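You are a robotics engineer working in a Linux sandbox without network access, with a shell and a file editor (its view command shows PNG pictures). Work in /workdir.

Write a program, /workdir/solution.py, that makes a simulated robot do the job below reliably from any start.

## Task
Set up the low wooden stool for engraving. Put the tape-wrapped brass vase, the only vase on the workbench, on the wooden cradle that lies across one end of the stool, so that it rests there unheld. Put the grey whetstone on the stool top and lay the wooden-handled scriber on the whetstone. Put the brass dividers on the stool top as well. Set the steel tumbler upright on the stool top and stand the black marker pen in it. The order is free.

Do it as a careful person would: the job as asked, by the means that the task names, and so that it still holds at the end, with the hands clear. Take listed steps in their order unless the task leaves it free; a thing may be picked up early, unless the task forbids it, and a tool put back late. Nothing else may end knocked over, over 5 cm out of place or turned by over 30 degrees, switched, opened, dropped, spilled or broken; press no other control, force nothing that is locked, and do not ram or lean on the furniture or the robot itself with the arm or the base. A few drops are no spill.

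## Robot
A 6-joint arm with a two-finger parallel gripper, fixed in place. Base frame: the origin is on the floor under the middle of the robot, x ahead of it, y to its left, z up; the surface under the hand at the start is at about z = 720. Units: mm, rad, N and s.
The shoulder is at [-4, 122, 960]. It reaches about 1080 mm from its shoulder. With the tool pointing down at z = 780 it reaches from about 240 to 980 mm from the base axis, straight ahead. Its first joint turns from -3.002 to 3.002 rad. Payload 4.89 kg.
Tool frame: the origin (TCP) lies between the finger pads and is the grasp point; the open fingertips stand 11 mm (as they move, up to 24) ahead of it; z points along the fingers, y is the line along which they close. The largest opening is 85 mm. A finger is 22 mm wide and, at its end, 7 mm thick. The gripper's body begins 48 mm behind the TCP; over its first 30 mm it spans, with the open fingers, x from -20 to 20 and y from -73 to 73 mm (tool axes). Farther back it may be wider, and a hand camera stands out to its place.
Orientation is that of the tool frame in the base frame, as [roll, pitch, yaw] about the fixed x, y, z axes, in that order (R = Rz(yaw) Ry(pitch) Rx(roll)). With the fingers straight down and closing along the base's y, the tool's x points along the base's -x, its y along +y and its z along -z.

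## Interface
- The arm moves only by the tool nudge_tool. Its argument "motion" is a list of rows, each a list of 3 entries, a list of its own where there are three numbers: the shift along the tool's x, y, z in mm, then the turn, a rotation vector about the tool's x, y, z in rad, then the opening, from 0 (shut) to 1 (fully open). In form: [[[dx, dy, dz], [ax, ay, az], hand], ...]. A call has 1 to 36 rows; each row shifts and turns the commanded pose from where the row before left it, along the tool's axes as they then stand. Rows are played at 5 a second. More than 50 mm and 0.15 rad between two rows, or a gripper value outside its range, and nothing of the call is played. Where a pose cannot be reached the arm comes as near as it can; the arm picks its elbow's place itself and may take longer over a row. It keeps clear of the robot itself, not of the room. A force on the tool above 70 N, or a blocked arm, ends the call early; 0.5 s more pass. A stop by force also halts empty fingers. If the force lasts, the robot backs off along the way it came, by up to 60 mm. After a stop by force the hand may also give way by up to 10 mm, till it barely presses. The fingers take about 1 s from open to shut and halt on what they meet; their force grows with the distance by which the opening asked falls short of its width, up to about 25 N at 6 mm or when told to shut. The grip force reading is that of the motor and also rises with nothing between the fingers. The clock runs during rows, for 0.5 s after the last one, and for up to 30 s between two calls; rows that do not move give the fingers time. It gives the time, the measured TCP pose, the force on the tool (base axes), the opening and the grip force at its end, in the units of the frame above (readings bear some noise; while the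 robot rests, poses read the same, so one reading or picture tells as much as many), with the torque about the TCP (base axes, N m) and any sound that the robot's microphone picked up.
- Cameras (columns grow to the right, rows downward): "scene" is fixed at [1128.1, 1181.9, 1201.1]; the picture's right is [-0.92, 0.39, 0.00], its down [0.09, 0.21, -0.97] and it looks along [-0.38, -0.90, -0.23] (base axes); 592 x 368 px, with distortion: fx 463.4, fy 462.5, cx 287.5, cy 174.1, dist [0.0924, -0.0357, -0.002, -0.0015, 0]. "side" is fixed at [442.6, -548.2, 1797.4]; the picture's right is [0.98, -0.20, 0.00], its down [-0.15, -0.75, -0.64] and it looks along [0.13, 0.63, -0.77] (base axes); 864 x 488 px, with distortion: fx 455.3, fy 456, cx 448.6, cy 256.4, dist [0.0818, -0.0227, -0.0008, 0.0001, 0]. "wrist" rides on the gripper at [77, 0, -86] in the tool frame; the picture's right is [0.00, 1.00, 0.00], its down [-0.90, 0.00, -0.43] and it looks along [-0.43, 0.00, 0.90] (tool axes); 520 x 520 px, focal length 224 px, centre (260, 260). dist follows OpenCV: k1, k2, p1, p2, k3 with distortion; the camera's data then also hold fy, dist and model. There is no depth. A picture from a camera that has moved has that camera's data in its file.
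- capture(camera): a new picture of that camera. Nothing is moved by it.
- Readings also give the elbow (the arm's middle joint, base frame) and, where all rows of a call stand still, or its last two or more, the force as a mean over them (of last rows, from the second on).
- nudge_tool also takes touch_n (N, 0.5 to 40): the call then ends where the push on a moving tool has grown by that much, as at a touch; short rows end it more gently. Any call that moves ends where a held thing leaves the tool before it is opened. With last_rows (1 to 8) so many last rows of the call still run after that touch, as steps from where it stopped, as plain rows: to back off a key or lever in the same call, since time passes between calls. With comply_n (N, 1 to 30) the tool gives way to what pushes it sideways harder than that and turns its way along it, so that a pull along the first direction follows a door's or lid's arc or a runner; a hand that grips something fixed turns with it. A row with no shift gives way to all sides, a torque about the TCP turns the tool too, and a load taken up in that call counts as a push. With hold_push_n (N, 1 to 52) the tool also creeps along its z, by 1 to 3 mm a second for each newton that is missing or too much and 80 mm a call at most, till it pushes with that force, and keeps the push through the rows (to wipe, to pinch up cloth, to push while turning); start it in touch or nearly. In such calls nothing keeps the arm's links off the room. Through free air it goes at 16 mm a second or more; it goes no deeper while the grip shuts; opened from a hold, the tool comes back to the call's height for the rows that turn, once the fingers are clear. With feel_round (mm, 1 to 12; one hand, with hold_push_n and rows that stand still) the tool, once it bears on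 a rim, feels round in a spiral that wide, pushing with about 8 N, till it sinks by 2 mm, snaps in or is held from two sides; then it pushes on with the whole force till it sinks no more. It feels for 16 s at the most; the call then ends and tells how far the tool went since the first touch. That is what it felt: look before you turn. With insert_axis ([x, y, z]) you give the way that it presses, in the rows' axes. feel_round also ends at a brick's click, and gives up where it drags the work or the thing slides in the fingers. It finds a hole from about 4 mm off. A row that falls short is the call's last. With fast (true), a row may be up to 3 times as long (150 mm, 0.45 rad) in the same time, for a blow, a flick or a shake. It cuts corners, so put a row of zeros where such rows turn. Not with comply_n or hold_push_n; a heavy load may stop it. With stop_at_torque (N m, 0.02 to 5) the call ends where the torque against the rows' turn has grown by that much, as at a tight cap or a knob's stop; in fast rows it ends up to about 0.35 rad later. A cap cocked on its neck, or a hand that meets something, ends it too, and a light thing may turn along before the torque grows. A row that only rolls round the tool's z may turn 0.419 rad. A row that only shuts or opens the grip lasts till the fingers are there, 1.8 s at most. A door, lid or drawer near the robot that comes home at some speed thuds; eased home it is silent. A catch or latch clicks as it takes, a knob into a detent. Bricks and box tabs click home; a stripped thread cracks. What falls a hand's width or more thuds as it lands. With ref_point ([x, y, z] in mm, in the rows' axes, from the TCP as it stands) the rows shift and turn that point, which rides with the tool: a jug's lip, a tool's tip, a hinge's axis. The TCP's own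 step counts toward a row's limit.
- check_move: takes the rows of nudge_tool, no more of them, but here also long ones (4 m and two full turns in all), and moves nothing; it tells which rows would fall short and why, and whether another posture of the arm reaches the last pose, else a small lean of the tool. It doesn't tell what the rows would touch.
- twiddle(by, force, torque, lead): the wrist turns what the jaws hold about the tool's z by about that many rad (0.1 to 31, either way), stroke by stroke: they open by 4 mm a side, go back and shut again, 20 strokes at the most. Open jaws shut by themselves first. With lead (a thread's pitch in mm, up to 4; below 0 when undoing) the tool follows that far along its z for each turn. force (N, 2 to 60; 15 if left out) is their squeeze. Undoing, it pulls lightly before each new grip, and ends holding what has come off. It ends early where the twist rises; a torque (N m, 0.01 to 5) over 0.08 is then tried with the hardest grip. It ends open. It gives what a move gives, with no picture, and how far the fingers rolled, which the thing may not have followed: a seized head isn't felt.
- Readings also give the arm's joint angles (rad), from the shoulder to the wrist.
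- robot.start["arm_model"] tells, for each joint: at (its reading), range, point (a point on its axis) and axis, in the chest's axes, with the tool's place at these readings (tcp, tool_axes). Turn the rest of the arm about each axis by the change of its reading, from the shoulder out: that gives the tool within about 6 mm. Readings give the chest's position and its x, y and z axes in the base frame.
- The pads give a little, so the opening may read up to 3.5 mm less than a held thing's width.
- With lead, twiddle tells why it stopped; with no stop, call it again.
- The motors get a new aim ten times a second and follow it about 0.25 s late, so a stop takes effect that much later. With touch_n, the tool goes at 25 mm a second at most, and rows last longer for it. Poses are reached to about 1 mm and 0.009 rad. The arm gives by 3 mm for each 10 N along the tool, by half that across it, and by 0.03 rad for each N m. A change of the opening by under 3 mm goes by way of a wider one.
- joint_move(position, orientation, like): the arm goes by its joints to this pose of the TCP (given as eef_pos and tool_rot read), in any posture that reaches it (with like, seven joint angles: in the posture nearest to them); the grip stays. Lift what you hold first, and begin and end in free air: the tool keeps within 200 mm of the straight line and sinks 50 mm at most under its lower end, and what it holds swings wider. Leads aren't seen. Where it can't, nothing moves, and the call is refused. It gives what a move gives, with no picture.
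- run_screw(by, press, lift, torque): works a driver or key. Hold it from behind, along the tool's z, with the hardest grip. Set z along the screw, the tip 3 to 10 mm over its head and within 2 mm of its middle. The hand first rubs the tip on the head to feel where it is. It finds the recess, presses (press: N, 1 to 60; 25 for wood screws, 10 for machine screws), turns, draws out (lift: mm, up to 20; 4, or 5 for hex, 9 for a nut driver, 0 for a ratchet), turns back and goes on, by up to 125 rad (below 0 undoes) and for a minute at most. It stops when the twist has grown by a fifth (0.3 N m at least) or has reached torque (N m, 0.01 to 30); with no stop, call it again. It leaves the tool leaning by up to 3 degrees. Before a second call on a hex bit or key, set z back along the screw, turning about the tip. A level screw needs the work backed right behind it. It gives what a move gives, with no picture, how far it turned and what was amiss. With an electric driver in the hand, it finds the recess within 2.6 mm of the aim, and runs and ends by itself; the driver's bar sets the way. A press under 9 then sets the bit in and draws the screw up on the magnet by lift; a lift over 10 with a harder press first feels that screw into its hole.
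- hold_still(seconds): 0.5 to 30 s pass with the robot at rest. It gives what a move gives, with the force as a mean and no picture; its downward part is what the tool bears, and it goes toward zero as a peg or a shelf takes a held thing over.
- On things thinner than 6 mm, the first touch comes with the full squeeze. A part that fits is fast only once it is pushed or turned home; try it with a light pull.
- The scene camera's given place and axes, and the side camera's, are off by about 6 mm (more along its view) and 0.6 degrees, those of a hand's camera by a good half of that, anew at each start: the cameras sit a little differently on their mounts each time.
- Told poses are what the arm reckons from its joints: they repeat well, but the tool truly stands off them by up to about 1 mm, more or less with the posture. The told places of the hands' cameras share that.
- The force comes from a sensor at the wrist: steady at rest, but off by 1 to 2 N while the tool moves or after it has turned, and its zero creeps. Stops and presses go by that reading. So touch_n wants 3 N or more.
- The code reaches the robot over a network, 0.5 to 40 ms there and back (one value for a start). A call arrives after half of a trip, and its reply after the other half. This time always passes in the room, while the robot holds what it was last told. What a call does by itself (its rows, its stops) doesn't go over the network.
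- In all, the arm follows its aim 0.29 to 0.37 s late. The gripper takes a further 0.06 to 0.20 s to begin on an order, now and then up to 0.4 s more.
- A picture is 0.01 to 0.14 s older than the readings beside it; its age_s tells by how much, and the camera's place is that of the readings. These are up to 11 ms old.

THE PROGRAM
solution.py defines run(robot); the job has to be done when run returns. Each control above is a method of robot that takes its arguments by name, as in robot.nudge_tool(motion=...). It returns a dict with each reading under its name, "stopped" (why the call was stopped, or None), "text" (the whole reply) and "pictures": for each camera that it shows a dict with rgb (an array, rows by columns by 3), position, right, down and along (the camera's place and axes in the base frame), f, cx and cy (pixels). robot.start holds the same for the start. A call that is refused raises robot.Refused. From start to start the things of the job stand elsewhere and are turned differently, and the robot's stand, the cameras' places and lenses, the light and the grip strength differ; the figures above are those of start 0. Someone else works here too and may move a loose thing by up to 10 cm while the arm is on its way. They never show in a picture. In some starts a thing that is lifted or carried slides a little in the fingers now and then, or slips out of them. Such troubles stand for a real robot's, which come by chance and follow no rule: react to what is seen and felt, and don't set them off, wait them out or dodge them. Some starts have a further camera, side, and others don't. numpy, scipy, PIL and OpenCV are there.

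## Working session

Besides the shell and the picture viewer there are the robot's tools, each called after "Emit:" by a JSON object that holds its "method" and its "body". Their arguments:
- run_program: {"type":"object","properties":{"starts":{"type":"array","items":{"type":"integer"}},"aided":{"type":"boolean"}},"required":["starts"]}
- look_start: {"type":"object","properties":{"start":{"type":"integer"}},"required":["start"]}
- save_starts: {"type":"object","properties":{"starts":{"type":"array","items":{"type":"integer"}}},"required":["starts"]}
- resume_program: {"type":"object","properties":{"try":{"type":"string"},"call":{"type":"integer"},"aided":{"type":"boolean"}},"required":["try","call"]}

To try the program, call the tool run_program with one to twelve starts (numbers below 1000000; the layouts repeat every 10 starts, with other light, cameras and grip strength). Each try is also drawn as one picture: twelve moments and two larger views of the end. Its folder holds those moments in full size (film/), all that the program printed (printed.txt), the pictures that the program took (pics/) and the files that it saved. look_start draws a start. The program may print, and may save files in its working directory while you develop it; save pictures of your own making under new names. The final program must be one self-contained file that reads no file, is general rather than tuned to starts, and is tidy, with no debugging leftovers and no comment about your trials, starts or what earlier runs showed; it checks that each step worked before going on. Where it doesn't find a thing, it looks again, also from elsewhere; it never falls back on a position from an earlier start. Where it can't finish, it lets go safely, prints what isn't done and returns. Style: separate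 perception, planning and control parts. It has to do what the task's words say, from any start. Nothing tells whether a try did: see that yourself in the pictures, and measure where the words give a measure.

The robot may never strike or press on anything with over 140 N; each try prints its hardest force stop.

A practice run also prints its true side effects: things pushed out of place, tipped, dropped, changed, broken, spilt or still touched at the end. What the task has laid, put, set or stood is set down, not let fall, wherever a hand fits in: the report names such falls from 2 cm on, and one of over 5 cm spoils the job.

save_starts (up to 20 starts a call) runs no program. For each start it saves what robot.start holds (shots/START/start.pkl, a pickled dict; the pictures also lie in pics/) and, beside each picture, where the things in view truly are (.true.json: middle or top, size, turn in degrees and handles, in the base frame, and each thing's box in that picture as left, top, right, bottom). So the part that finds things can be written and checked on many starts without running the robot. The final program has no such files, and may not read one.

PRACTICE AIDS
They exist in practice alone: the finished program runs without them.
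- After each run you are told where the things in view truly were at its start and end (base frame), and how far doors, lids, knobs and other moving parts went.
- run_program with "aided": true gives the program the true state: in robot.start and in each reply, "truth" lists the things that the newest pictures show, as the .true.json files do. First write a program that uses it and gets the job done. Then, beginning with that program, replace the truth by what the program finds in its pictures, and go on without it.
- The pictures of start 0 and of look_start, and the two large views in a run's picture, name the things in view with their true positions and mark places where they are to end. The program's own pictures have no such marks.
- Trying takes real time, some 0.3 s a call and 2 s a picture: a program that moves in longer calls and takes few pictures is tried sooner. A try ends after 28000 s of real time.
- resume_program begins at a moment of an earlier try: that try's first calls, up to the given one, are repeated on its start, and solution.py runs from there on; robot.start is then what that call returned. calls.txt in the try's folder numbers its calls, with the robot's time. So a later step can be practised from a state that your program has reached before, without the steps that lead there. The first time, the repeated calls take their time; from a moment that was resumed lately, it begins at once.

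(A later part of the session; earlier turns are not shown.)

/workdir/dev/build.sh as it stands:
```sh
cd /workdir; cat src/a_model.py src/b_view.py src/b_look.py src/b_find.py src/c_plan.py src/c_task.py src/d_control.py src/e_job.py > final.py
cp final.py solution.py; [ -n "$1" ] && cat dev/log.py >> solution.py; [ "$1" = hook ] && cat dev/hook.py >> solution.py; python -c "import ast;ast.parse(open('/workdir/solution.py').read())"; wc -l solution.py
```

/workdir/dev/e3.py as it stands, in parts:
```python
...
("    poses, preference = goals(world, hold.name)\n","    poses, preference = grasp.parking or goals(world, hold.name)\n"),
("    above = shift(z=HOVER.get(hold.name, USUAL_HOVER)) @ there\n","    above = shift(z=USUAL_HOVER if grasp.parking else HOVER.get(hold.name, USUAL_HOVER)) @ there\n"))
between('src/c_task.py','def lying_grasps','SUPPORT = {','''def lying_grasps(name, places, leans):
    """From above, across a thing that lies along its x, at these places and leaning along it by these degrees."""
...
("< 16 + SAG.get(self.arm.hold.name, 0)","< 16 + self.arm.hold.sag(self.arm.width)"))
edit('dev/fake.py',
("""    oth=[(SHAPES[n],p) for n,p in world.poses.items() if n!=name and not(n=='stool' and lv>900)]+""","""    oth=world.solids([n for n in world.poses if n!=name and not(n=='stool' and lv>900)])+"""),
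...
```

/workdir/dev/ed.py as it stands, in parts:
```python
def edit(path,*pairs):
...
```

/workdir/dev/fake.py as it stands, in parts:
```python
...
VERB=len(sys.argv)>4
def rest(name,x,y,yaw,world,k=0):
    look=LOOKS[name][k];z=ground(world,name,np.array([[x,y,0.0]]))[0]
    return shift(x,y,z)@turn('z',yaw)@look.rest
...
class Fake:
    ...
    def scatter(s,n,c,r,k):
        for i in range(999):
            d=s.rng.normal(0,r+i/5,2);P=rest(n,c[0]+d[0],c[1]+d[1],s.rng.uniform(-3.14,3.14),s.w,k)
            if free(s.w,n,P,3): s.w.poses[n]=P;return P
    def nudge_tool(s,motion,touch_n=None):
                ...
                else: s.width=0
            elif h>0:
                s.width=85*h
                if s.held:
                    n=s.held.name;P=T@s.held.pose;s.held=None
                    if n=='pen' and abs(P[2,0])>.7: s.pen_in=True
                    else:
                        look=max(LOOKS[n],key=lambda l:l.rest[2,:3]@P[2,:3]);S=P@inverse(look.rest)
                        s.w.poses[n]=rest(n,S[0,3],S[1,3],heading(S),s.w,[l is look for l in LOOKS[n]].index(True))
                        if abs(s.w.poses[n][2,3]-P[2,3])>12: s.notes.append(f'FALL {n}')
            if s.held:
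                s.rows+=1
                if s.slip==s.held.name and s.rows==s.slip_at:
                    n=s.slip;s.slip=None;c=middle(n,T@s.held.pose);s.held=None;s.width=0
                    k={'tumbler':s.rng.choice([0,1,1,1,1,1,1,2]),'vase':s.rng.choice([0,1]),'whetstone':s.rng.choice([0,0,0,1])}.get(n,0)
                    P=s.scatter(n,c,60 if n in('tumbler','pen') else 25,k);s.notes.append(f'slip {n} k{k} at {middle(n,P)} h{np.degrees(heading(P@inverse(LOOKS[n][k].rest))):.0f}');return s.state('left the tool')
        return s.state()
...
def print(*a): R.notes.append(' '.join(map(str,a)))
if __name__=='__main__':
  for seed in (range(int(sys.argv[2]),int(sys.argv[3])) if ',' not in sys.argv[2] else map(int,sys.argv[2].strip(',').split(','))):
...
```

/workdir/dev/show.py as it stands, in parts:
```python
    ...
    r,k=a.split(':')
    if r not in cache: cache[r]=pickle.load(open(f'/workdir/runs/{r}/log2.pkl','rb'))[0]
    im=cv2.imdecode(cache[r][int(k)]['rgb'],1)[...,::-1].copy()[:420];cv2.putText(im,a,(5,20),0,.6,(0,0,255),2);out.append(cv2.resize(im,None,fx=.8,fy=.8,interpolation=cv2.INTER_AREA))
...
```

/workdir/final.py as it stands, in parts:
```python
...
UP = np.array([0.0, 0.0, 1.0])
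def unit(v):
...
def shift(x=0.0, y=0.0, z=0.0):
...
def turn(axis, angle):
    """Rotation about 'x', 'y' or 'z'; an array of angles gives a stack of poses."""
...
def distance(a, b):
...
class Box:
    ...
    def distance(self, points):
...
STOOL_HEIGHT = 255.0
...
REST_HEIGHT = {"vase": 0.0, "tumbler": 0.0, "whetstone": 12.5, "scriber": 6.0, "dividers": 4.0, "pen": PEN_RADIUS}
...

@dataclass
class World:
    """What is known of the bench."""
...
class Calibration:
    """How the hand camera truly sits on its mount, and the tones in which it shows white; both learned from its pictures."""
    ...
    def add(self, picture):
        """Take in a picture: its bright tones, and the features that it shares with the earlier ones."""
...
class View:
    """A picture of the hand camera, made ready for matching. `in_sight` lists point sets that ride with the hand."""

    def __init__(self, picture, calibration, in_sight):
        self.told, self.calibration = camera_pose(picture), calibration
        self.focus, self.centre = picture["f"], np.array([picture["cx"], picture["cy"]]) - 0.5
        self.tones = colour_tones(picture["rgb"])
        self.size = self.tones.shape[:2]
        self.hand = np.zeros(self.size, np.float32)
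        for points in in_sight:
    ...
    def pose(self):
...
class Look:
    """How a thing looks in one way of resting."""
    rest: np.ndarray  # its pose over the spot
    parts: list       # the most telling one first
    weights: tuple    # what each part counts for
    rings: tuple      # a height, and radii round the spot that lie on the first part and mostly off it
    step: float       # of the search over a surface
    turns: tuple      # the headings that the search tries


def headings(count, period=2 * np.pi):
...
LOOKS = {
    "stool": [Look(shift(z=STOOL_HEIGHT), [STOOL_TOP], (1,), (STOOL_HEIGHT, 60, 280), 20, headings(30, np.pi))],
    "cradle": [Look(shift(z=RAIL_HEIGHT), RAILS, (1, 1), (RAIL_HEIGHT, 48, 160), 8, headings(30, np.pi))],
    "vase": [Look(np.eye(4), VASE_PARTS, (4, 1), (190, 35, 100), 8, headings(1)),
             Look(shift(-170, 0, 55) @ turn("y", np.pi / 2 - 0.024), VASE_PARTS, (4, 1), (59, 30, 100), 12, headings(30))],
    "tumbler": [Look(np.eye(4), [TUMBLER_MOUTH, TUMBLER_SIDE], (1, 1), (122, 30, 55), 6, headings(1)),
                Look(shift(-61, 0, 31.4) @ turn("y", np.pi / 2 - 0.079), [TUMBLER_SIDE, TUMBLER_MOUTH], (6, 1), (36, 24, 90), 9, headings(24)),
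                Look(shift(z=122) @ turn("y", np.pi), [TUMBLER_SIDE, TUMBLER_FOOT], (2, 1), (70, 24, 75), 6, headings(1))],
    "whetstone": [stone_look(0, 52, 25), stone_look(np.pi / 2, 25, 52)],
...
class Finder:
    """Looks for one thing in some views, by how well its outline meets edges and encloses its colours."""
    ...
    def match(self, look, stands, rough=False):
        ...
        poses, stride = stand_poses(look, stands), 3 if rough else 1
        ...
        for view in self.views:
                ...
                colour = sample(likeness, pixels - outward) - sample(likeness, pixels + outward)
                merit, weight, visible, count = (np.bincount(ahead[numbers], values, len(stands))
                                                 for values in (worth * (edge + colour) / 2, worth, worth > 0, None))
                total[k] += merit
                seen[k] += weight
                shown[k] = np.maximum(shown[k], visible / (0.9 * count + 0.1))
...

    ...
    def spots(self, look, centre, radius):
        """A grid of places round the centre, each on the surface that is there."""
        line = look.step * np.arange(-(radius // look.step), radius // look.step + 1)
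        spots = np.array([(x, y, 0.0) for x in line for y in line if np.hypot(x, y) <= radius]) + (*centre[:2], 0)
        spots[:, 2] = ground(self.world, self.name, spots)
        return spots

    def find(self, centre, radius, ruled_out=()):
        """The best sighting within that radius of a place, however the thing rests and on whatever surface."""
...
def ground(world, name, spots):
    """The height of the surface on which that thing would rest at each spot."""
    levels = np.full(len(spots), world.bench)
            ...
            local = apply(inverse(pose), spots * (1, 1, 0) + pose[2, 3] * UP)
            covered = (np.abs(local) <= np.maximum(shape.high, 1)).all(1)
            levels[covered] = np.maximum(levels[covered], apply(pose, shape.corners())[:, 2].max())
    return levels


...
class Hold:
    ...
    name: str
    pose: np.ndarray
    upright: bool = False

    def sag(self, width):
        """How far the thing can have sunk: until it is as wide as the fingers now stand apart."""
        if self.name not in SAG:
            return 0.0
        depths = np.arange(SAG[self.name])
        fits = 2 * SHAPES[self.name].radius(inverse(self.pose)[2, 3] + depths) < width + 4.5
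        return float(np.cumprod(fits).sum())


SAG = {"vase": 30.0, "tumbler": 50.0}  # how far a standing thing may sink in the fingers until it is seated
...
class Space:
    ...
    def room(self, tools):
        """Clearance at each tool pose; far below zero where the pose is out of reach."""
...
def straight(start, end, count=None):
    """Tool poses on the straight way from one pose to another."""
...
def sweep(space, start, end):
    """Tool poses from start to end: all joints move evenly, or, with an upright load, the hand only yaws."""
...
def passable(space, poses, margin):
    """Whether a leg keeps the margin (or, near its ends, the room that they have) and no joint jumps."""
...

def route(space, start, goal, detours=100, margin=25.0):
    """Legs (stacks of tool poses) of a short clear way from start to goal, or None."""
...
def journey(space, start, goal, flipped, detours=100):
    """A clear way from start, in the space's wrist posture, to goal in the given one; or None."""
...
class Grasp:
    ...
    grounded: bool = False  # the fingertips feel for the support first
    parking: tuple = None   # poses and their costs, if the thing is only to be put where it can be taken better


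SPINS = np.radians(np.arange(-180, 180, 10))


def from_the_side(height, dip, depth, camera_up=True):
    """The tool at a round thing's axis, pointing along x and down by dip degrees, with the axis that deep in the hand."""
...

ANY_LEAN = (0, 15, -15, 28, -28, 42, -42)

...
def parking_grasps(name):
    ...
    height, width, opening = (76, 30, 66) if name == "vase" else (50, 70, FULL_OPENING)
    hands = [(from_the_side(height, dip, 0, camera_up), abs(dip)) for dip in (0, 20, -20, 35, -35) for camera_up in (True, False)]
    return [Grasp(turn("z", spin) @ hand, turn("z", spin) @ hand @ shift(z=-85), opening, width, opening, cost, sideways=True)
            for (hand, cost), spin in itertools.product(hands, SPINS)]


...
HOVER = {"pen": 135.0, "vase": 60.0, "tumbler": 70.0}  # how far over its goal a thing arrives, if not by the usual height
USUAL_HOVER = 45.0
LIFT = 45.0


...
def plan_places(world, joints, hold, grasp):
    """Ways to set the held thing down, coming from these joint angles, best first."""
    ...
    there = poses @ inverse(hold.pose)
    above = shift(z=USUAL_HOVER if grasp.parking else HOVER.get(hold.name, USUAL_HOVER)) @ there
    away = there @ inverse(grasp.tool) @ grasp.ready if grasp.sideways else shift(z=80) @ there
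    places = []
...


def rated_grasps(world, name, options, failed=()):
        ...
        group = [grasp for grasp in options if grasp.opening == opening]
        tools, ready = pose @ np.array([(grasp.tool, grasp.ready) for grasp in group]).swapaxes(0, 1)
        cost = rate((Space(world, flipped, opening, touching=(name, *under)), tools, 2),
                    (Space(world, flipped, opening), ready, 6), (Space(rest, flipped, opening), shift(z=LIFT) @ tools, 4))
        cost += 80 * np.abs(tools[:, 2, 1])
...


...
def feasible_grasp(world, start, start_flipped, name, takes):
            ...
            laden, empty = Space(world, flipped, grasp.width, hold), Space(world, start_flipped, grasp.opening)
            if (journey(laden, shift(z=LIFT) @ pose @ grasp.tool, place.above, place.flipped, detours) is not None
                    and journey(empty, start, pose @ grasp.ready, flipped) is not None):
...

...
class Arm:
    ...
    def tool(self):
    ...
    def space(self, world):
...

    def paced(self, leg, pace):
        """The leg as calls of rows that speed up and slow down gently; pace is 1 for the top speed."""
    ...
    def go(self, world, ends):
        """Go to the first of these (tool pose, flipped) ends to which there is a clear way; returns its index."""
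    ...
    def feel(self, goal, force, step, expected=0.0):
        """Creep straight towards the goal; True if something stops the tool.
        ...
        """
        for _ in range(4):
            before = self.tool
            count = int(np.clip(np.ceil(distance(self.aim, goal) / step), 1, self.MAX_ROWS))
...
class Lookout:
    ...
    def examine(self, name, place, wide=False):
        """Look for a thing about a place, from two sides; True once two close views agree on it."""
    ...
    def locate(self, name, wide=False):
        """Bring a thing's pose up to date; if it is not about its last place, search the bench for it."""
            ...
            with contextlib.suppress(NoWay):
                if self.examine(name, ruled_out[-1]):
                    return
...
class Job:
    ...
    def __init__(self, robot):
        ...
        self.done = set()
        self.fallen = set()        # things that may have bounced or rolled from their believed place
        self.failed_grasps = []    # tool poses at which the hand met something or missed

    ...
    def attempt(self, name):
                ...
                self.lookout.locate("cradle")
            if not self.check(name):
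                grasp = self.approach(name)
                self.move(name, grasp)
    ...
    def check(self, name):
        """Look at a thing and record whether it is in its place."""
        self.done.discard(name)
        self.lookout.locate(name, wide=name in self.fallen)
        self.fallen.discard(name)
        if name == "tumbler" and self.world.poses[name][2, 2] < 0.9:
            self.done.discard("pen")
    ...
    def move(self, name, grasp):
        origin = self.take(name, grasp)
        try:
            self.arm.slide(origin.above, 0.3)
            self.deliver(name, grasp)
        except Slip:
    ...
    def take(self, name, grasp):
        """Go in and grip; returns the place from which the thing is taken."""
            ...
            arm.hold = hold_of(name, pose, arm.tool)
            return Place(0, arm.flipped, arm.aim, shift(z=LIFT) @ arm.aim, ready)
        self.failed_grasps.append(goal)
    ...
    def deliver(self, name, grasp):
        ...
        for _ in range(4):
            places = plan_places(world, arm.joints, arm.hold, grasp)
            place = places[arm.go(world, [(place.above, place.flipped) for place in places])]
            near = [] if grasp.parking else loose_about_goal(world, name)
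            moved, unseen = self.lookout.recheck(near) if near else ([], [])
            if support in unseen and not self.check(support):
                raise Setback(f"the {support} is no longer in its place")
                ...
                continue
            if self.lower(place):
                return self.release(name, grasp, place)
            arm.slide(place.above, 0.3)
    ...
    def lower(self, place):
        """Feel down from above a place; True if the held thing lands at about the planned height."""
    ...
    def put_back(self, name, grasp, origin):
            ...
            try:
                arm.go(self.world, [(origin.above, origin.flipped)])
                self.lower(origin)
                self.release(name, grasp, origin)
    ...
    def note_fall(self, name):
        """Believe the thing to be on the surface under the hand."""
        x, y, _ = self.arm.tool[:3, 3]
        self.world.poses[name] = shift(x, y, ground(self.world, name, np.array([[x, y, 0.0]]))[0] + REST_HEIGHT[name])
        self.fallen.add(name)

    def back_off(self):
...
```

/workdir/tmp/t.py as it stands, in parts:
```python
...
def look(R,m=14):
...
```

View /tmp/m.png

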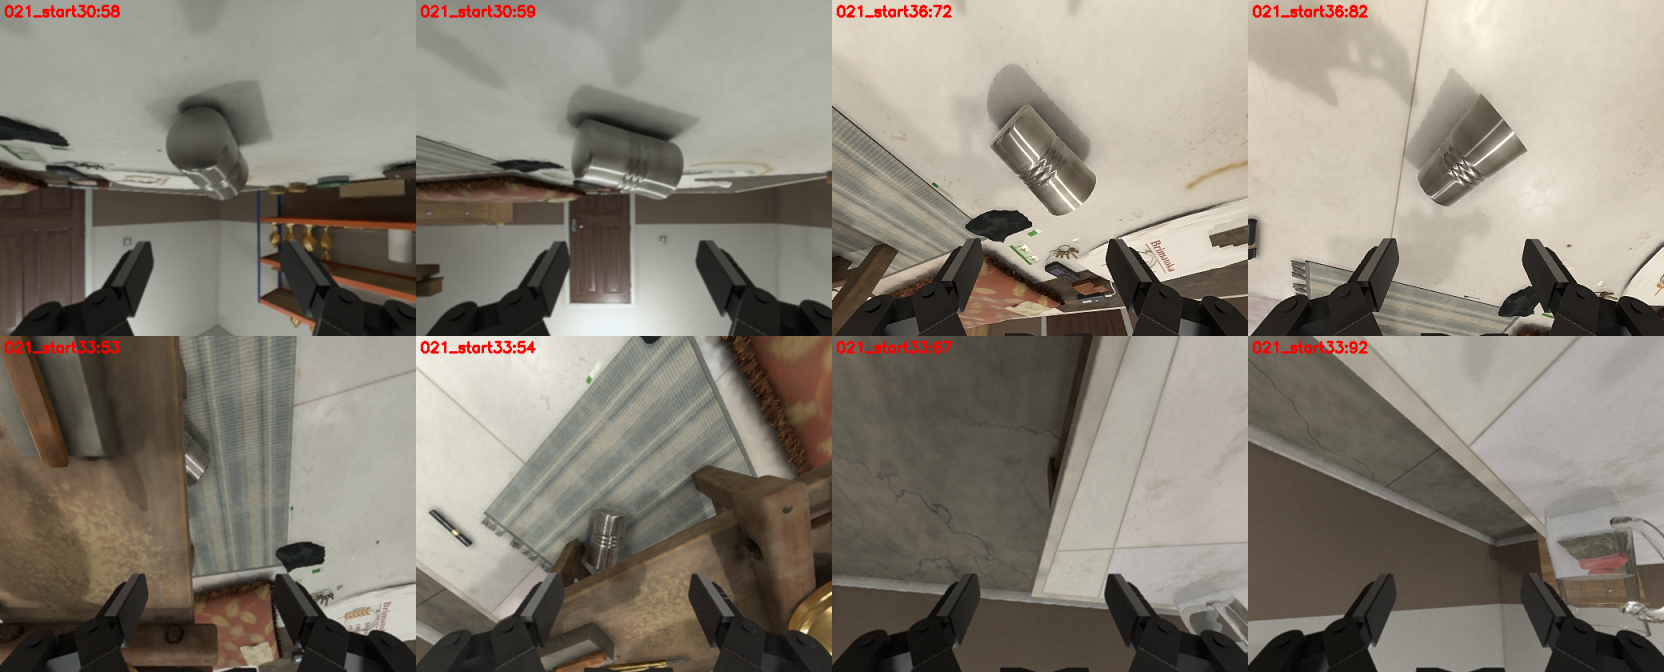

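```bash
cd /workdir && cat > dev/e4.py <<'EOF'
import sys;sys.path.insert(0,'dev')
from ed import *
edit('src/b_look.py',
("""    turns: tuple      # the headings that the search tries
""","""    turns: tuple      # the headings that the search tries
    balance: float = 0.0  # how much it counts against a sighting that only one side of the outline matches
"""),
("(36, 24, 90), 9, headings(24)),","(36, 24, 90), 9, headings(24), 0.5),"),
("(70, 24, 75), 6, headings(1))],","(70, 24, 75), 6, headings(1), 0.5)],"))
edit('src/b_find.py',
("""                merit, weight, visible, count = (np.bincount(ahead[numbers], values, len(stands))
                                                 for values in (worth * (edge + colour) / 2, worth, worth > 0, None))
                total[k] += merit
""","""                fit, owners = worth * (edge + colour) / 2, ahead[numbers]
                merit, weight, visible, count = (np.bincount(owners, values, len(stands)) for values in (fit, worth, worth > 0, None))
                if look.balance:
                    surplus = fit - worth * (merit / (weight + 1e-6))[owners]
                    merit = merit - look.balance * np.hypot(*(np.bincount(owners, surplus * side, len(stands)) for side in across.T))
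                total[k] += merit
"""),
('''        """A grid of places round the centre, each on the surface that is there."""
''','''        """A grid of places round the centre: on the topmost surface that is there, and on the bench under the stool."""
'''),
("""        spots[:, 2] = ground(self.world, self.name, spots)
        return spots
""","""        spots[:, 2] = ground(self.world, self.name, spots + 2000 * UP)
        beneath = spots[spots[:, 2] > self.world.bench + STOOL_HEIGHT / 2] * (1, 1, 0) + self.world.bench * UP
        return spots if self.name == "cradle" else np.r_[spots, beneath]
"""),
('''    """The height of the surface on which that thing would rest at each spot."""''','''    """The height of the surface on which that thing would come to rest from each spot."""'''),
("""            covered = (np.abs(local) <= np.maximum(shape.high, 1)).all(1)
""","""            covered = (np.abs(local) <= np.maximum(shape.high, 1)).all(1) & (spots[:, 2] > pose[2, 3] - STOOL_HEIGHT / 2)
"""))
between('src/c_plan.py','def route(','@dataclass\nclass Crossing','''def exits(space, pose, margin):
    """Ways from a pose into the open, as lists of poses: straight up or, from under something, first back and then up."""
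    options = [[pose]]
    for back in (0, 90, 180, 270):
        out = shift(*(-back * unit(pose[:3, 2] * (1, 1, 0)))) @ pose
        if back and not passable(space, straight(pose, out), margin):
            break
        for height in (40, 90, 150, 210, 270, 330, 400, 480):
            higher = shift(z=height) @ out
            if not passable(space, straight(out, higher), margin):
                break
            if space.room(higher[None])[0] >= margin:
                options.append([pose, out, higher])
        if options[-1][-1][2, 3] > min(pose[2, 3] + 140, space.world.bench + STOOL_HEIGHT):
            break
    return options


def route(space, start, goal, detours=100, margin=25.0):
    """Legs (stacks of tool poses) of a short clear way from start to goal, or None."""
    def length(pair):
        return sum(distance(way[0], way[-1]) for way in pair) + 3 * max(way[-1][2, 3] for way in pair)

    def legs(leaving, middle, arriving):
        before, after = ([straight(*ends) for ends in zip(way, way[1:])] for way in (leaving, arriving[::-1]))
        return [leg for leg in (*before, *middle, *after) if not np.allclose(leg[0], leg[-1], atol=1e-3)]

    for direct in (sweep(space, start, goal), straight(start, goal))[:1 + (distance(start, goal) < 150)]:
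        if passable(space, direct, margin):
            return [direct]
    pairs = sorted(itertools.product(exits(space, start, margin), exits(space, goal, margin)), key=length)
    for leaving, arriving in pairs[1:]:
        middle = sweep(space, leaving[-1], arriving[-1])
        if passable(space, middle, margin):
            return legs(leaving, [middle], arriving)
    chance = np.random.default_rng(0)
    for attempt in range(detours):
        leaving, arriving = pairs[chance.integers(len(pairs))]
        between = sweep(space, leaving[-1], arriving[-1])
        via = between[int(len(between) * chance.uniform(0.2, 0.8))].copy()
        via[:3, :3] = turn("z", chance.normal(0, 0.5))[:3, :3] @ via[:3, :3]
        via[:3, 3] += chance.normal((0, 0, 60), 50 + attempt)
        if space.room(via[None])[0] >= margin:
            middle = [sweep(space, leaving[-1], via), sweep(space, via, arriving[-1])]
            if all(passable(space, leg, margin) for leg in middle):
                return legs(leaving, middle, arriving)
    return None


''')
edit('src/c_plan.py',
("""    upright: bool = False

    def sag""",'''    upright: bool = False
    seated: bool = False

    def settled(self, width):
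        """The hold as the opening shows it. A vase that has sunk onto the fingers hangs with its foot swung towards the palm."""
        caged = self.name == "vase" and self.pose[2, 3] < -15
        if caged and width > 33.5 and not self.seated:
            return replace(self, pose=shift(z=-11) @ self.pose, seated=True)
        return self

    def sag'''))
edit('src/c_task.py',
("""    parking: tuple = None   # poses and their costs, if the thing is only to be put where it can be taken better
""",'''    parking: tuple = None   # poses and their costs, if the thing is only to be put where it can be taken better

    def lift(self, pose):
        """The shift that raises the thing from that pose: back along a steep approach, else straight up."""
        way = (pose @ (self.ready - self.tool))[:3, 3]
        return shift(*LIFT * (way / way[2] if unit(way)[2] > 0.5 else UP))
'''),
("SPINS = np.radians(np.arange(-180, 180, 10))\n","SPINS = np.radians(np.arange(-180, 180, 10))\nLIFT = 45.0\n"),
("USUAL_HOVER = 45.0\nLIFT = 45.0\n","USUAL_HOVER = 45.0\n"),
("ANY_LEAN = (0, 15, -15, 28, -28, 42, -42)","ANY_LEAN = (0, 15, -15, 28, -28, 42, -42, 55, -55)"),
("for dip in (0, 20, -20, 35, -35) for camera_up in (True, False)]","\n             for dip in (0, 20, -20, 35, -35, 48, -48) for camera_up in (True, False)]"),
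("abs(dip)) \n","abs(dip))\n"),
("""        tools, ready = pose @ np.array([(grasp.tool, grasp.ready) for grasp in group]).swapaxes(0, 1)
""","""        tools, ready = pose @ np.array([(grasp.tool, grasp.ready) for grasp in group]).swapaxes(0, 1)
        lifted = np.array([grasp.lift(pose) for grasp in group]) @ tools
"""),
("shift(z=LIFT) @ tools, 4))","lifted, 4))"),
("journey(laden, shift(z=LIFT) @ pose @ grasp.tool,","journey(laden, grasp.lift(pose) @ pose @ grasp.tool,"),
("    above = shift(z=USUAL_HOVER if grasp.parking else HOVER.get(hold.name, USUAL_HOVER)) @ there\n","    above = shift(z=HOVER.get(hold.name, USUAL_HOVER)) @ there\n"))
edit('src/e_job.py',
("shift(z=LIFT) @ arm.aim, ready)","grasp.lift(pose) @ arm.aim, ready)"),
("""        self.fallen = set()        # things that may have bounced or rolled from their believed place
""","""        self.lost = set()          # things that may have bounced or rolled from their believed place
        self.fallen = set()        # things that have slipped, and have not been set down properly since
"""),
("""            if not self.check(name):
                grasp""","""            if not self.check(name) or name in self.fallen:
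                grasp"""),
("""        self.lookout.locate(name, wide=name in self.fallen)
        self.fallen.discard(name)
""","""        self.lookout.locate(name, wide=name in self.lost)
        self.lost.discard(name)
"""),
("""        origin = self.take(name, grasp)
""","""        origin = self.take(name, grasp)
        self.done.discard(name)
        self.fallen.discard(name)
"""),
("""            places = plan_places(world, arm.joints, arm.hold, grasp)
            place = places[arm.go(world, [(place.above, place.flipped) for place in places])]
""","""            places = plan_places(world, arm.joints, arm.hold, grasp)
            place = places[arm.go(world, [(place.above, place.flipped) for place in places])]
            if arm.note_settling():
                continue
"""),
("""            if self.lower(place):
                return""","""            if self.lower(place) and not arm.note_settling():
                return"""),
("""        for _ in range(4):
            places""","""        for _ in range(5):
            places"""),
("""                arm.go(self.world, [(origin.above, origin.flipped)])
""","""                arm.go(self.world, [(shift(z=rise) @ origin.above, origin.flipped) for rise in (50, 0)])
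                arm.feel(origin.above, 4, 5)
"""),
("""        x, y, _ = self.arm.tool[:3, 3]
        self.world.poses[name] = shift(x, y, ground(self.world, name, np.array([[x, y, 0.0]]))[0] + REST_HEIGHT[name])
        self.fallen.add(name)
""","""        spot = self.arm.tool[:3, 3]
        self.world.poses[name] = shift(*spot[:2], ground(self.world, name, spot[None])[0] + REST_HEIGHT[name])
        self.lost.add(name)
        self.fallen.add(name)
"""),
("                if self.examine(name, ruled_out[-1]):","                if self.examine(name, ruled_out[-1], wide=True):"))
edit('src/d_control.py',
("    def paced(self",'''    def note_settling(self):
        """Bring the hold up to date with the opening; True if the thing has settled since it was last asked."""
        before, self.hold = self.hold, self.hold.settled(self.width)
        return self.hold is not before

    def paced(self'''))
edit('dev/fake.py',("z=ground(world,name,np.array([[x,y,0.0]]))[0]","z=ground(world,name,np.array([[x,y,top]]))[0]"),("def rest(name,x,y,yaw,world,k=0):","def rest(name,x,y,yaw,world,k=0,top=2000.):"),
("s.rng.uniform(-3.14,3.14),s.w,k)\n","s.rng.uniform(-3.14,3.14),s.w,k,ground(s.w,n,c[None])[0]+50)\n"),
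("[l is look for l in LOOKS[n]].index(True))","[l is look for l in LOOKS[n]].index(True),P[2,3])"),
("s.rng.choice([0,1,1,1,1,1,1,2])","s.rng.choice([0,0,1,1,1,1,1])"))
EOF
python dev/e4.py; bash dev/build.sh log; cat > dev/p4.py <<'EOF'
import pickle,sys,time
exec(open('/workdir/final.py').read())
np.set_printoptions(precision=0,suppress=True)
def load(r):
    LOG,mount,white,poses=pickle.load(open(f'/workdir/runs/{r}/log2.pkl','rb'));c=Calibration();c.mount,c.white=mount,white
    V=lambda ks:[View(dict(LOG[k],rgb=cv2.imdecode(LOG[k]['rgb'],1)),c,LOG[k]['in_sight']) for k in ks]
    return V,World(poses=poses)
if __name__=='__main__':
  for r,cases in {'021_start30':[((56,57),(839,732),300),((58,59),(839,732),168),((59,),(839,732),168),((58,),(839,732),168)],
   '021_start36':[((70,71),(863,368),300),((72,73),(863,368),168),((74,),(863,368),168),((79,),(863,378),168),((81,82),(683,458),168),((83,),(683,458),168)],
   '021_start33':[((53,54),(772,335),325),((54,),(772,335),245),(range(55,66),(60,0),1050),(range(80,91),(60,0),1050),((66,67),(142,-668),168),((71,),(143,-540),168),((77,),(143,-700),245),((91,92),(376,-1002),168),((93,94),(430,-1002),168)]}.items():
    V,w=load(r)
    for ks,c,rad in cases:
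        res=[];vs=V(ks)
        for b in (0,.5,.8):
            for l in LOOKS['tumbler'][1:]: l.balance=b
            s=Finder(w,'tumbler',vs).find(np.array([*c,0.]),rad);res.append(f"{s.score:.2f} {middle('tumbler',s.pose) if s.pose is not None else None}")
        print(r,ks,' | '.join(res),flush=True)
EOF
export OMP_NUM_THREADS=1 OPENBLAS_NUM_THREADS=1; cp final.py /tmp/f0.py; timeout 560 python dev/fake.py /tmp/f0.py 2,23,46,72,86,100,108,0,1 > /tmp/fa.txt 2>&1 & timeout 560 python dev/p4.py; wait; cut -c1-250 /tmp/fa.txt
```

```text
1778 solution.py
021_start30 (56, 57) 0.40 [840. 735. 756.] | 0.34 [840. 734. 756.] | 0.32 [826. 726. 761.]
021_start30 (58, 59) 0.36 [839. 733. 756.] | 0.35 [839. 733. 756.] | 0.34 [839. 733. 756.]
021_start30 (59,) 0.46 [757. 582. 756.] | 0.42 [757. 584. 756.] | 0.40 [758. 584. 756.]
021_start30 (58,) 0.40 [901. 831. 756.] | 0.38 [840. 733. 756.] | 0.38 [840. 733. 756.]
021_start36 (70, 71) 0.40 [864. 368. 756.] | 0.34 [864. 365. 759.] | 0.31 [865. 365. 756.]
021_start36 (72, 73) 0.39 [863. 369. 759.] | 0.36 [863. 369. 759.] | 0.34 [863. 369. 759.]
021_start36 (74,) 0.41 [862. 370. 759.] | 0.39 [862. 370. 759.] | 0.38 [857. 371. 756.]
021_start36 (79,) 0.40 [863. 380. 761.] | 0.39 [862. 383. 761.] | 0.38 [863. 383. 761.]
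021_start36 (81, 82) 0.45 [683. 459. 756.] | 0.39 [683. 458. 756.] | 0.36 [683. 458. 756.]
021_start36 (83,) 0.41 [682. 458. 756.] | 0.37 [682. 458. 756.] | 0.34 [682. 458. 756.]
021_start33 (53, 54) 0.24 [597. 338. 786.] | 0.18 [875. 434. 756.] | 0.17 [875. 434. 756.]
021_start33 (54,) 0.28 [590. 338. 781.] | 0.22 [648. 295. 781.] | 0.22 [648. 295. 781.]
021_start33 range(55, 66) 0.33 [ 142. -668.  759.] | 0.23 [ 143. -678.  761.] | 0.18 [ 143. -695.  759.]
021_start33 range(80, 91) 0.27 [  377. -1002.   759.] | 0.22 [  396. -1001.   759.] | 0.18 [  396. -1002.   759.]
021_start33 (66, 67) 0.36 [ 127. -855.  756.] | 0.25 [ 128. -872.  756.] | 0.18 [ 128. -828.  781.]
021_start33 (71,) 0.38 [ 133. -576.  756.] | 0.27 [ 136. -436.  786.] | 0.24 [ 136. -436.  786.]
021_start33 (77,) 0.35 [ 144. -859.  756.] | 0.26 [ 145. -842.  759.] | 0.21 [ 144. -873.  759.]
021_start33 (91, 92) 0.37 [  431. -1004.   759.] | 0.31 [  507. -1007.   756.] | 0.28 [  503. -1004.   759.]
021_start33 (93, 94) 0.36 [  540. -1005.   759.] | 0.30 [  553. -1006.   756.] | 0.28 [  553. -1006.   756.]
2 OK  18s t286 moved vase [635. -12. 856.] | slip tumbler k1 at [501. 555. 756.] h138 | tumbler: it slipped out of the fingers | tumbler grasp cost 89 | pen: put down elsewhere, to be taken anew
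23 OK  19s t302 moved whetstone [509. 133. 732.] | slip scriber k0 at [700. 168. 726.] h-1 | scriber: it slipped out of the fingers | scriber grasp cost 53
46 OK  22s t296 moved tumbler [571. 335. 781.] | slip tumbler k0 at [774. 134. 781.] h124 | tumbler: it slipped out of the fingers | tumbler grasp cost 80 | pen: put down elsewhere, to be taken anew
72 FAIL 12s t235 moved scriber [ 589. -501.  981.] | slip tumbler k1 at [ 720. -410.  756.] h17 | tumbler: it slipped out of the fingers | tumbler: no way to take the tumbler | Not done: the tumbler is not on the stool; the pen is not in the tumbler
86 FAIL 25s t248 moved vase [ 163. -316.  856.] | slip tumbler k0 at [ 770. -363.  781.] h-119 | tumbler: it slipped out of the fingers | tumbler: no way to take the tumbler | Not done: the tumbler is not on the stool; the pen is not in the tumbler
100 OK  26s t311 slip scriber k0 at [551. 467. 726.] h-47 | scriber: it slipped out of the fingers | moved dividers [546.  -5. 724.] | pen: put down elsewhere, to be taken anew
108 OK  19s t320 slip scriber k0 at [659. 391. 726.] h39 | scriber: it slipped out of the fingers | scriber: put down elsewhere, to be taken anew
0 OK  12s t262 slip tumbler k1 at [204. 756. 756.] h-40 | tumbler: it slipped out of the fingers
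1 OK  12s t245 moved scriber [832. 214. 981.]
```

```bash
cd /workdir && ls && ls runs | tail -5 && wc -l src/*.py && cat dev/build.sh
```

```text
dev
final.py
pics
runs
shots
solution.py
src
start0
tmp
021_start34
021_start36
021_start39
022_start32
023_start32
  187 src/a_model.py
  194 src/b_find.py
  130 src/b_look.py
  133 src/b_view.py
  311 src/c_plan.py
  308 src/c_task.py
  143 src/d_control.py
  302 src/e_job.py
 1708 total
cd /workdir; cat src/a_model.py src/b_view.py src/b_look.py src/b_find.py src/c_plan.py src/c_task.py src/d_control.py src/e_job.py > final.py
cp final.py solution.py; [ -n "$1" ] && cat dev/log.py >> solution.py; [ "$1" = hook ] && cat dev/hook.py >> solution.py; python -c "import ast;ast.parse(open('/workdir/solution.py').read())"; wc -l solution.py
```

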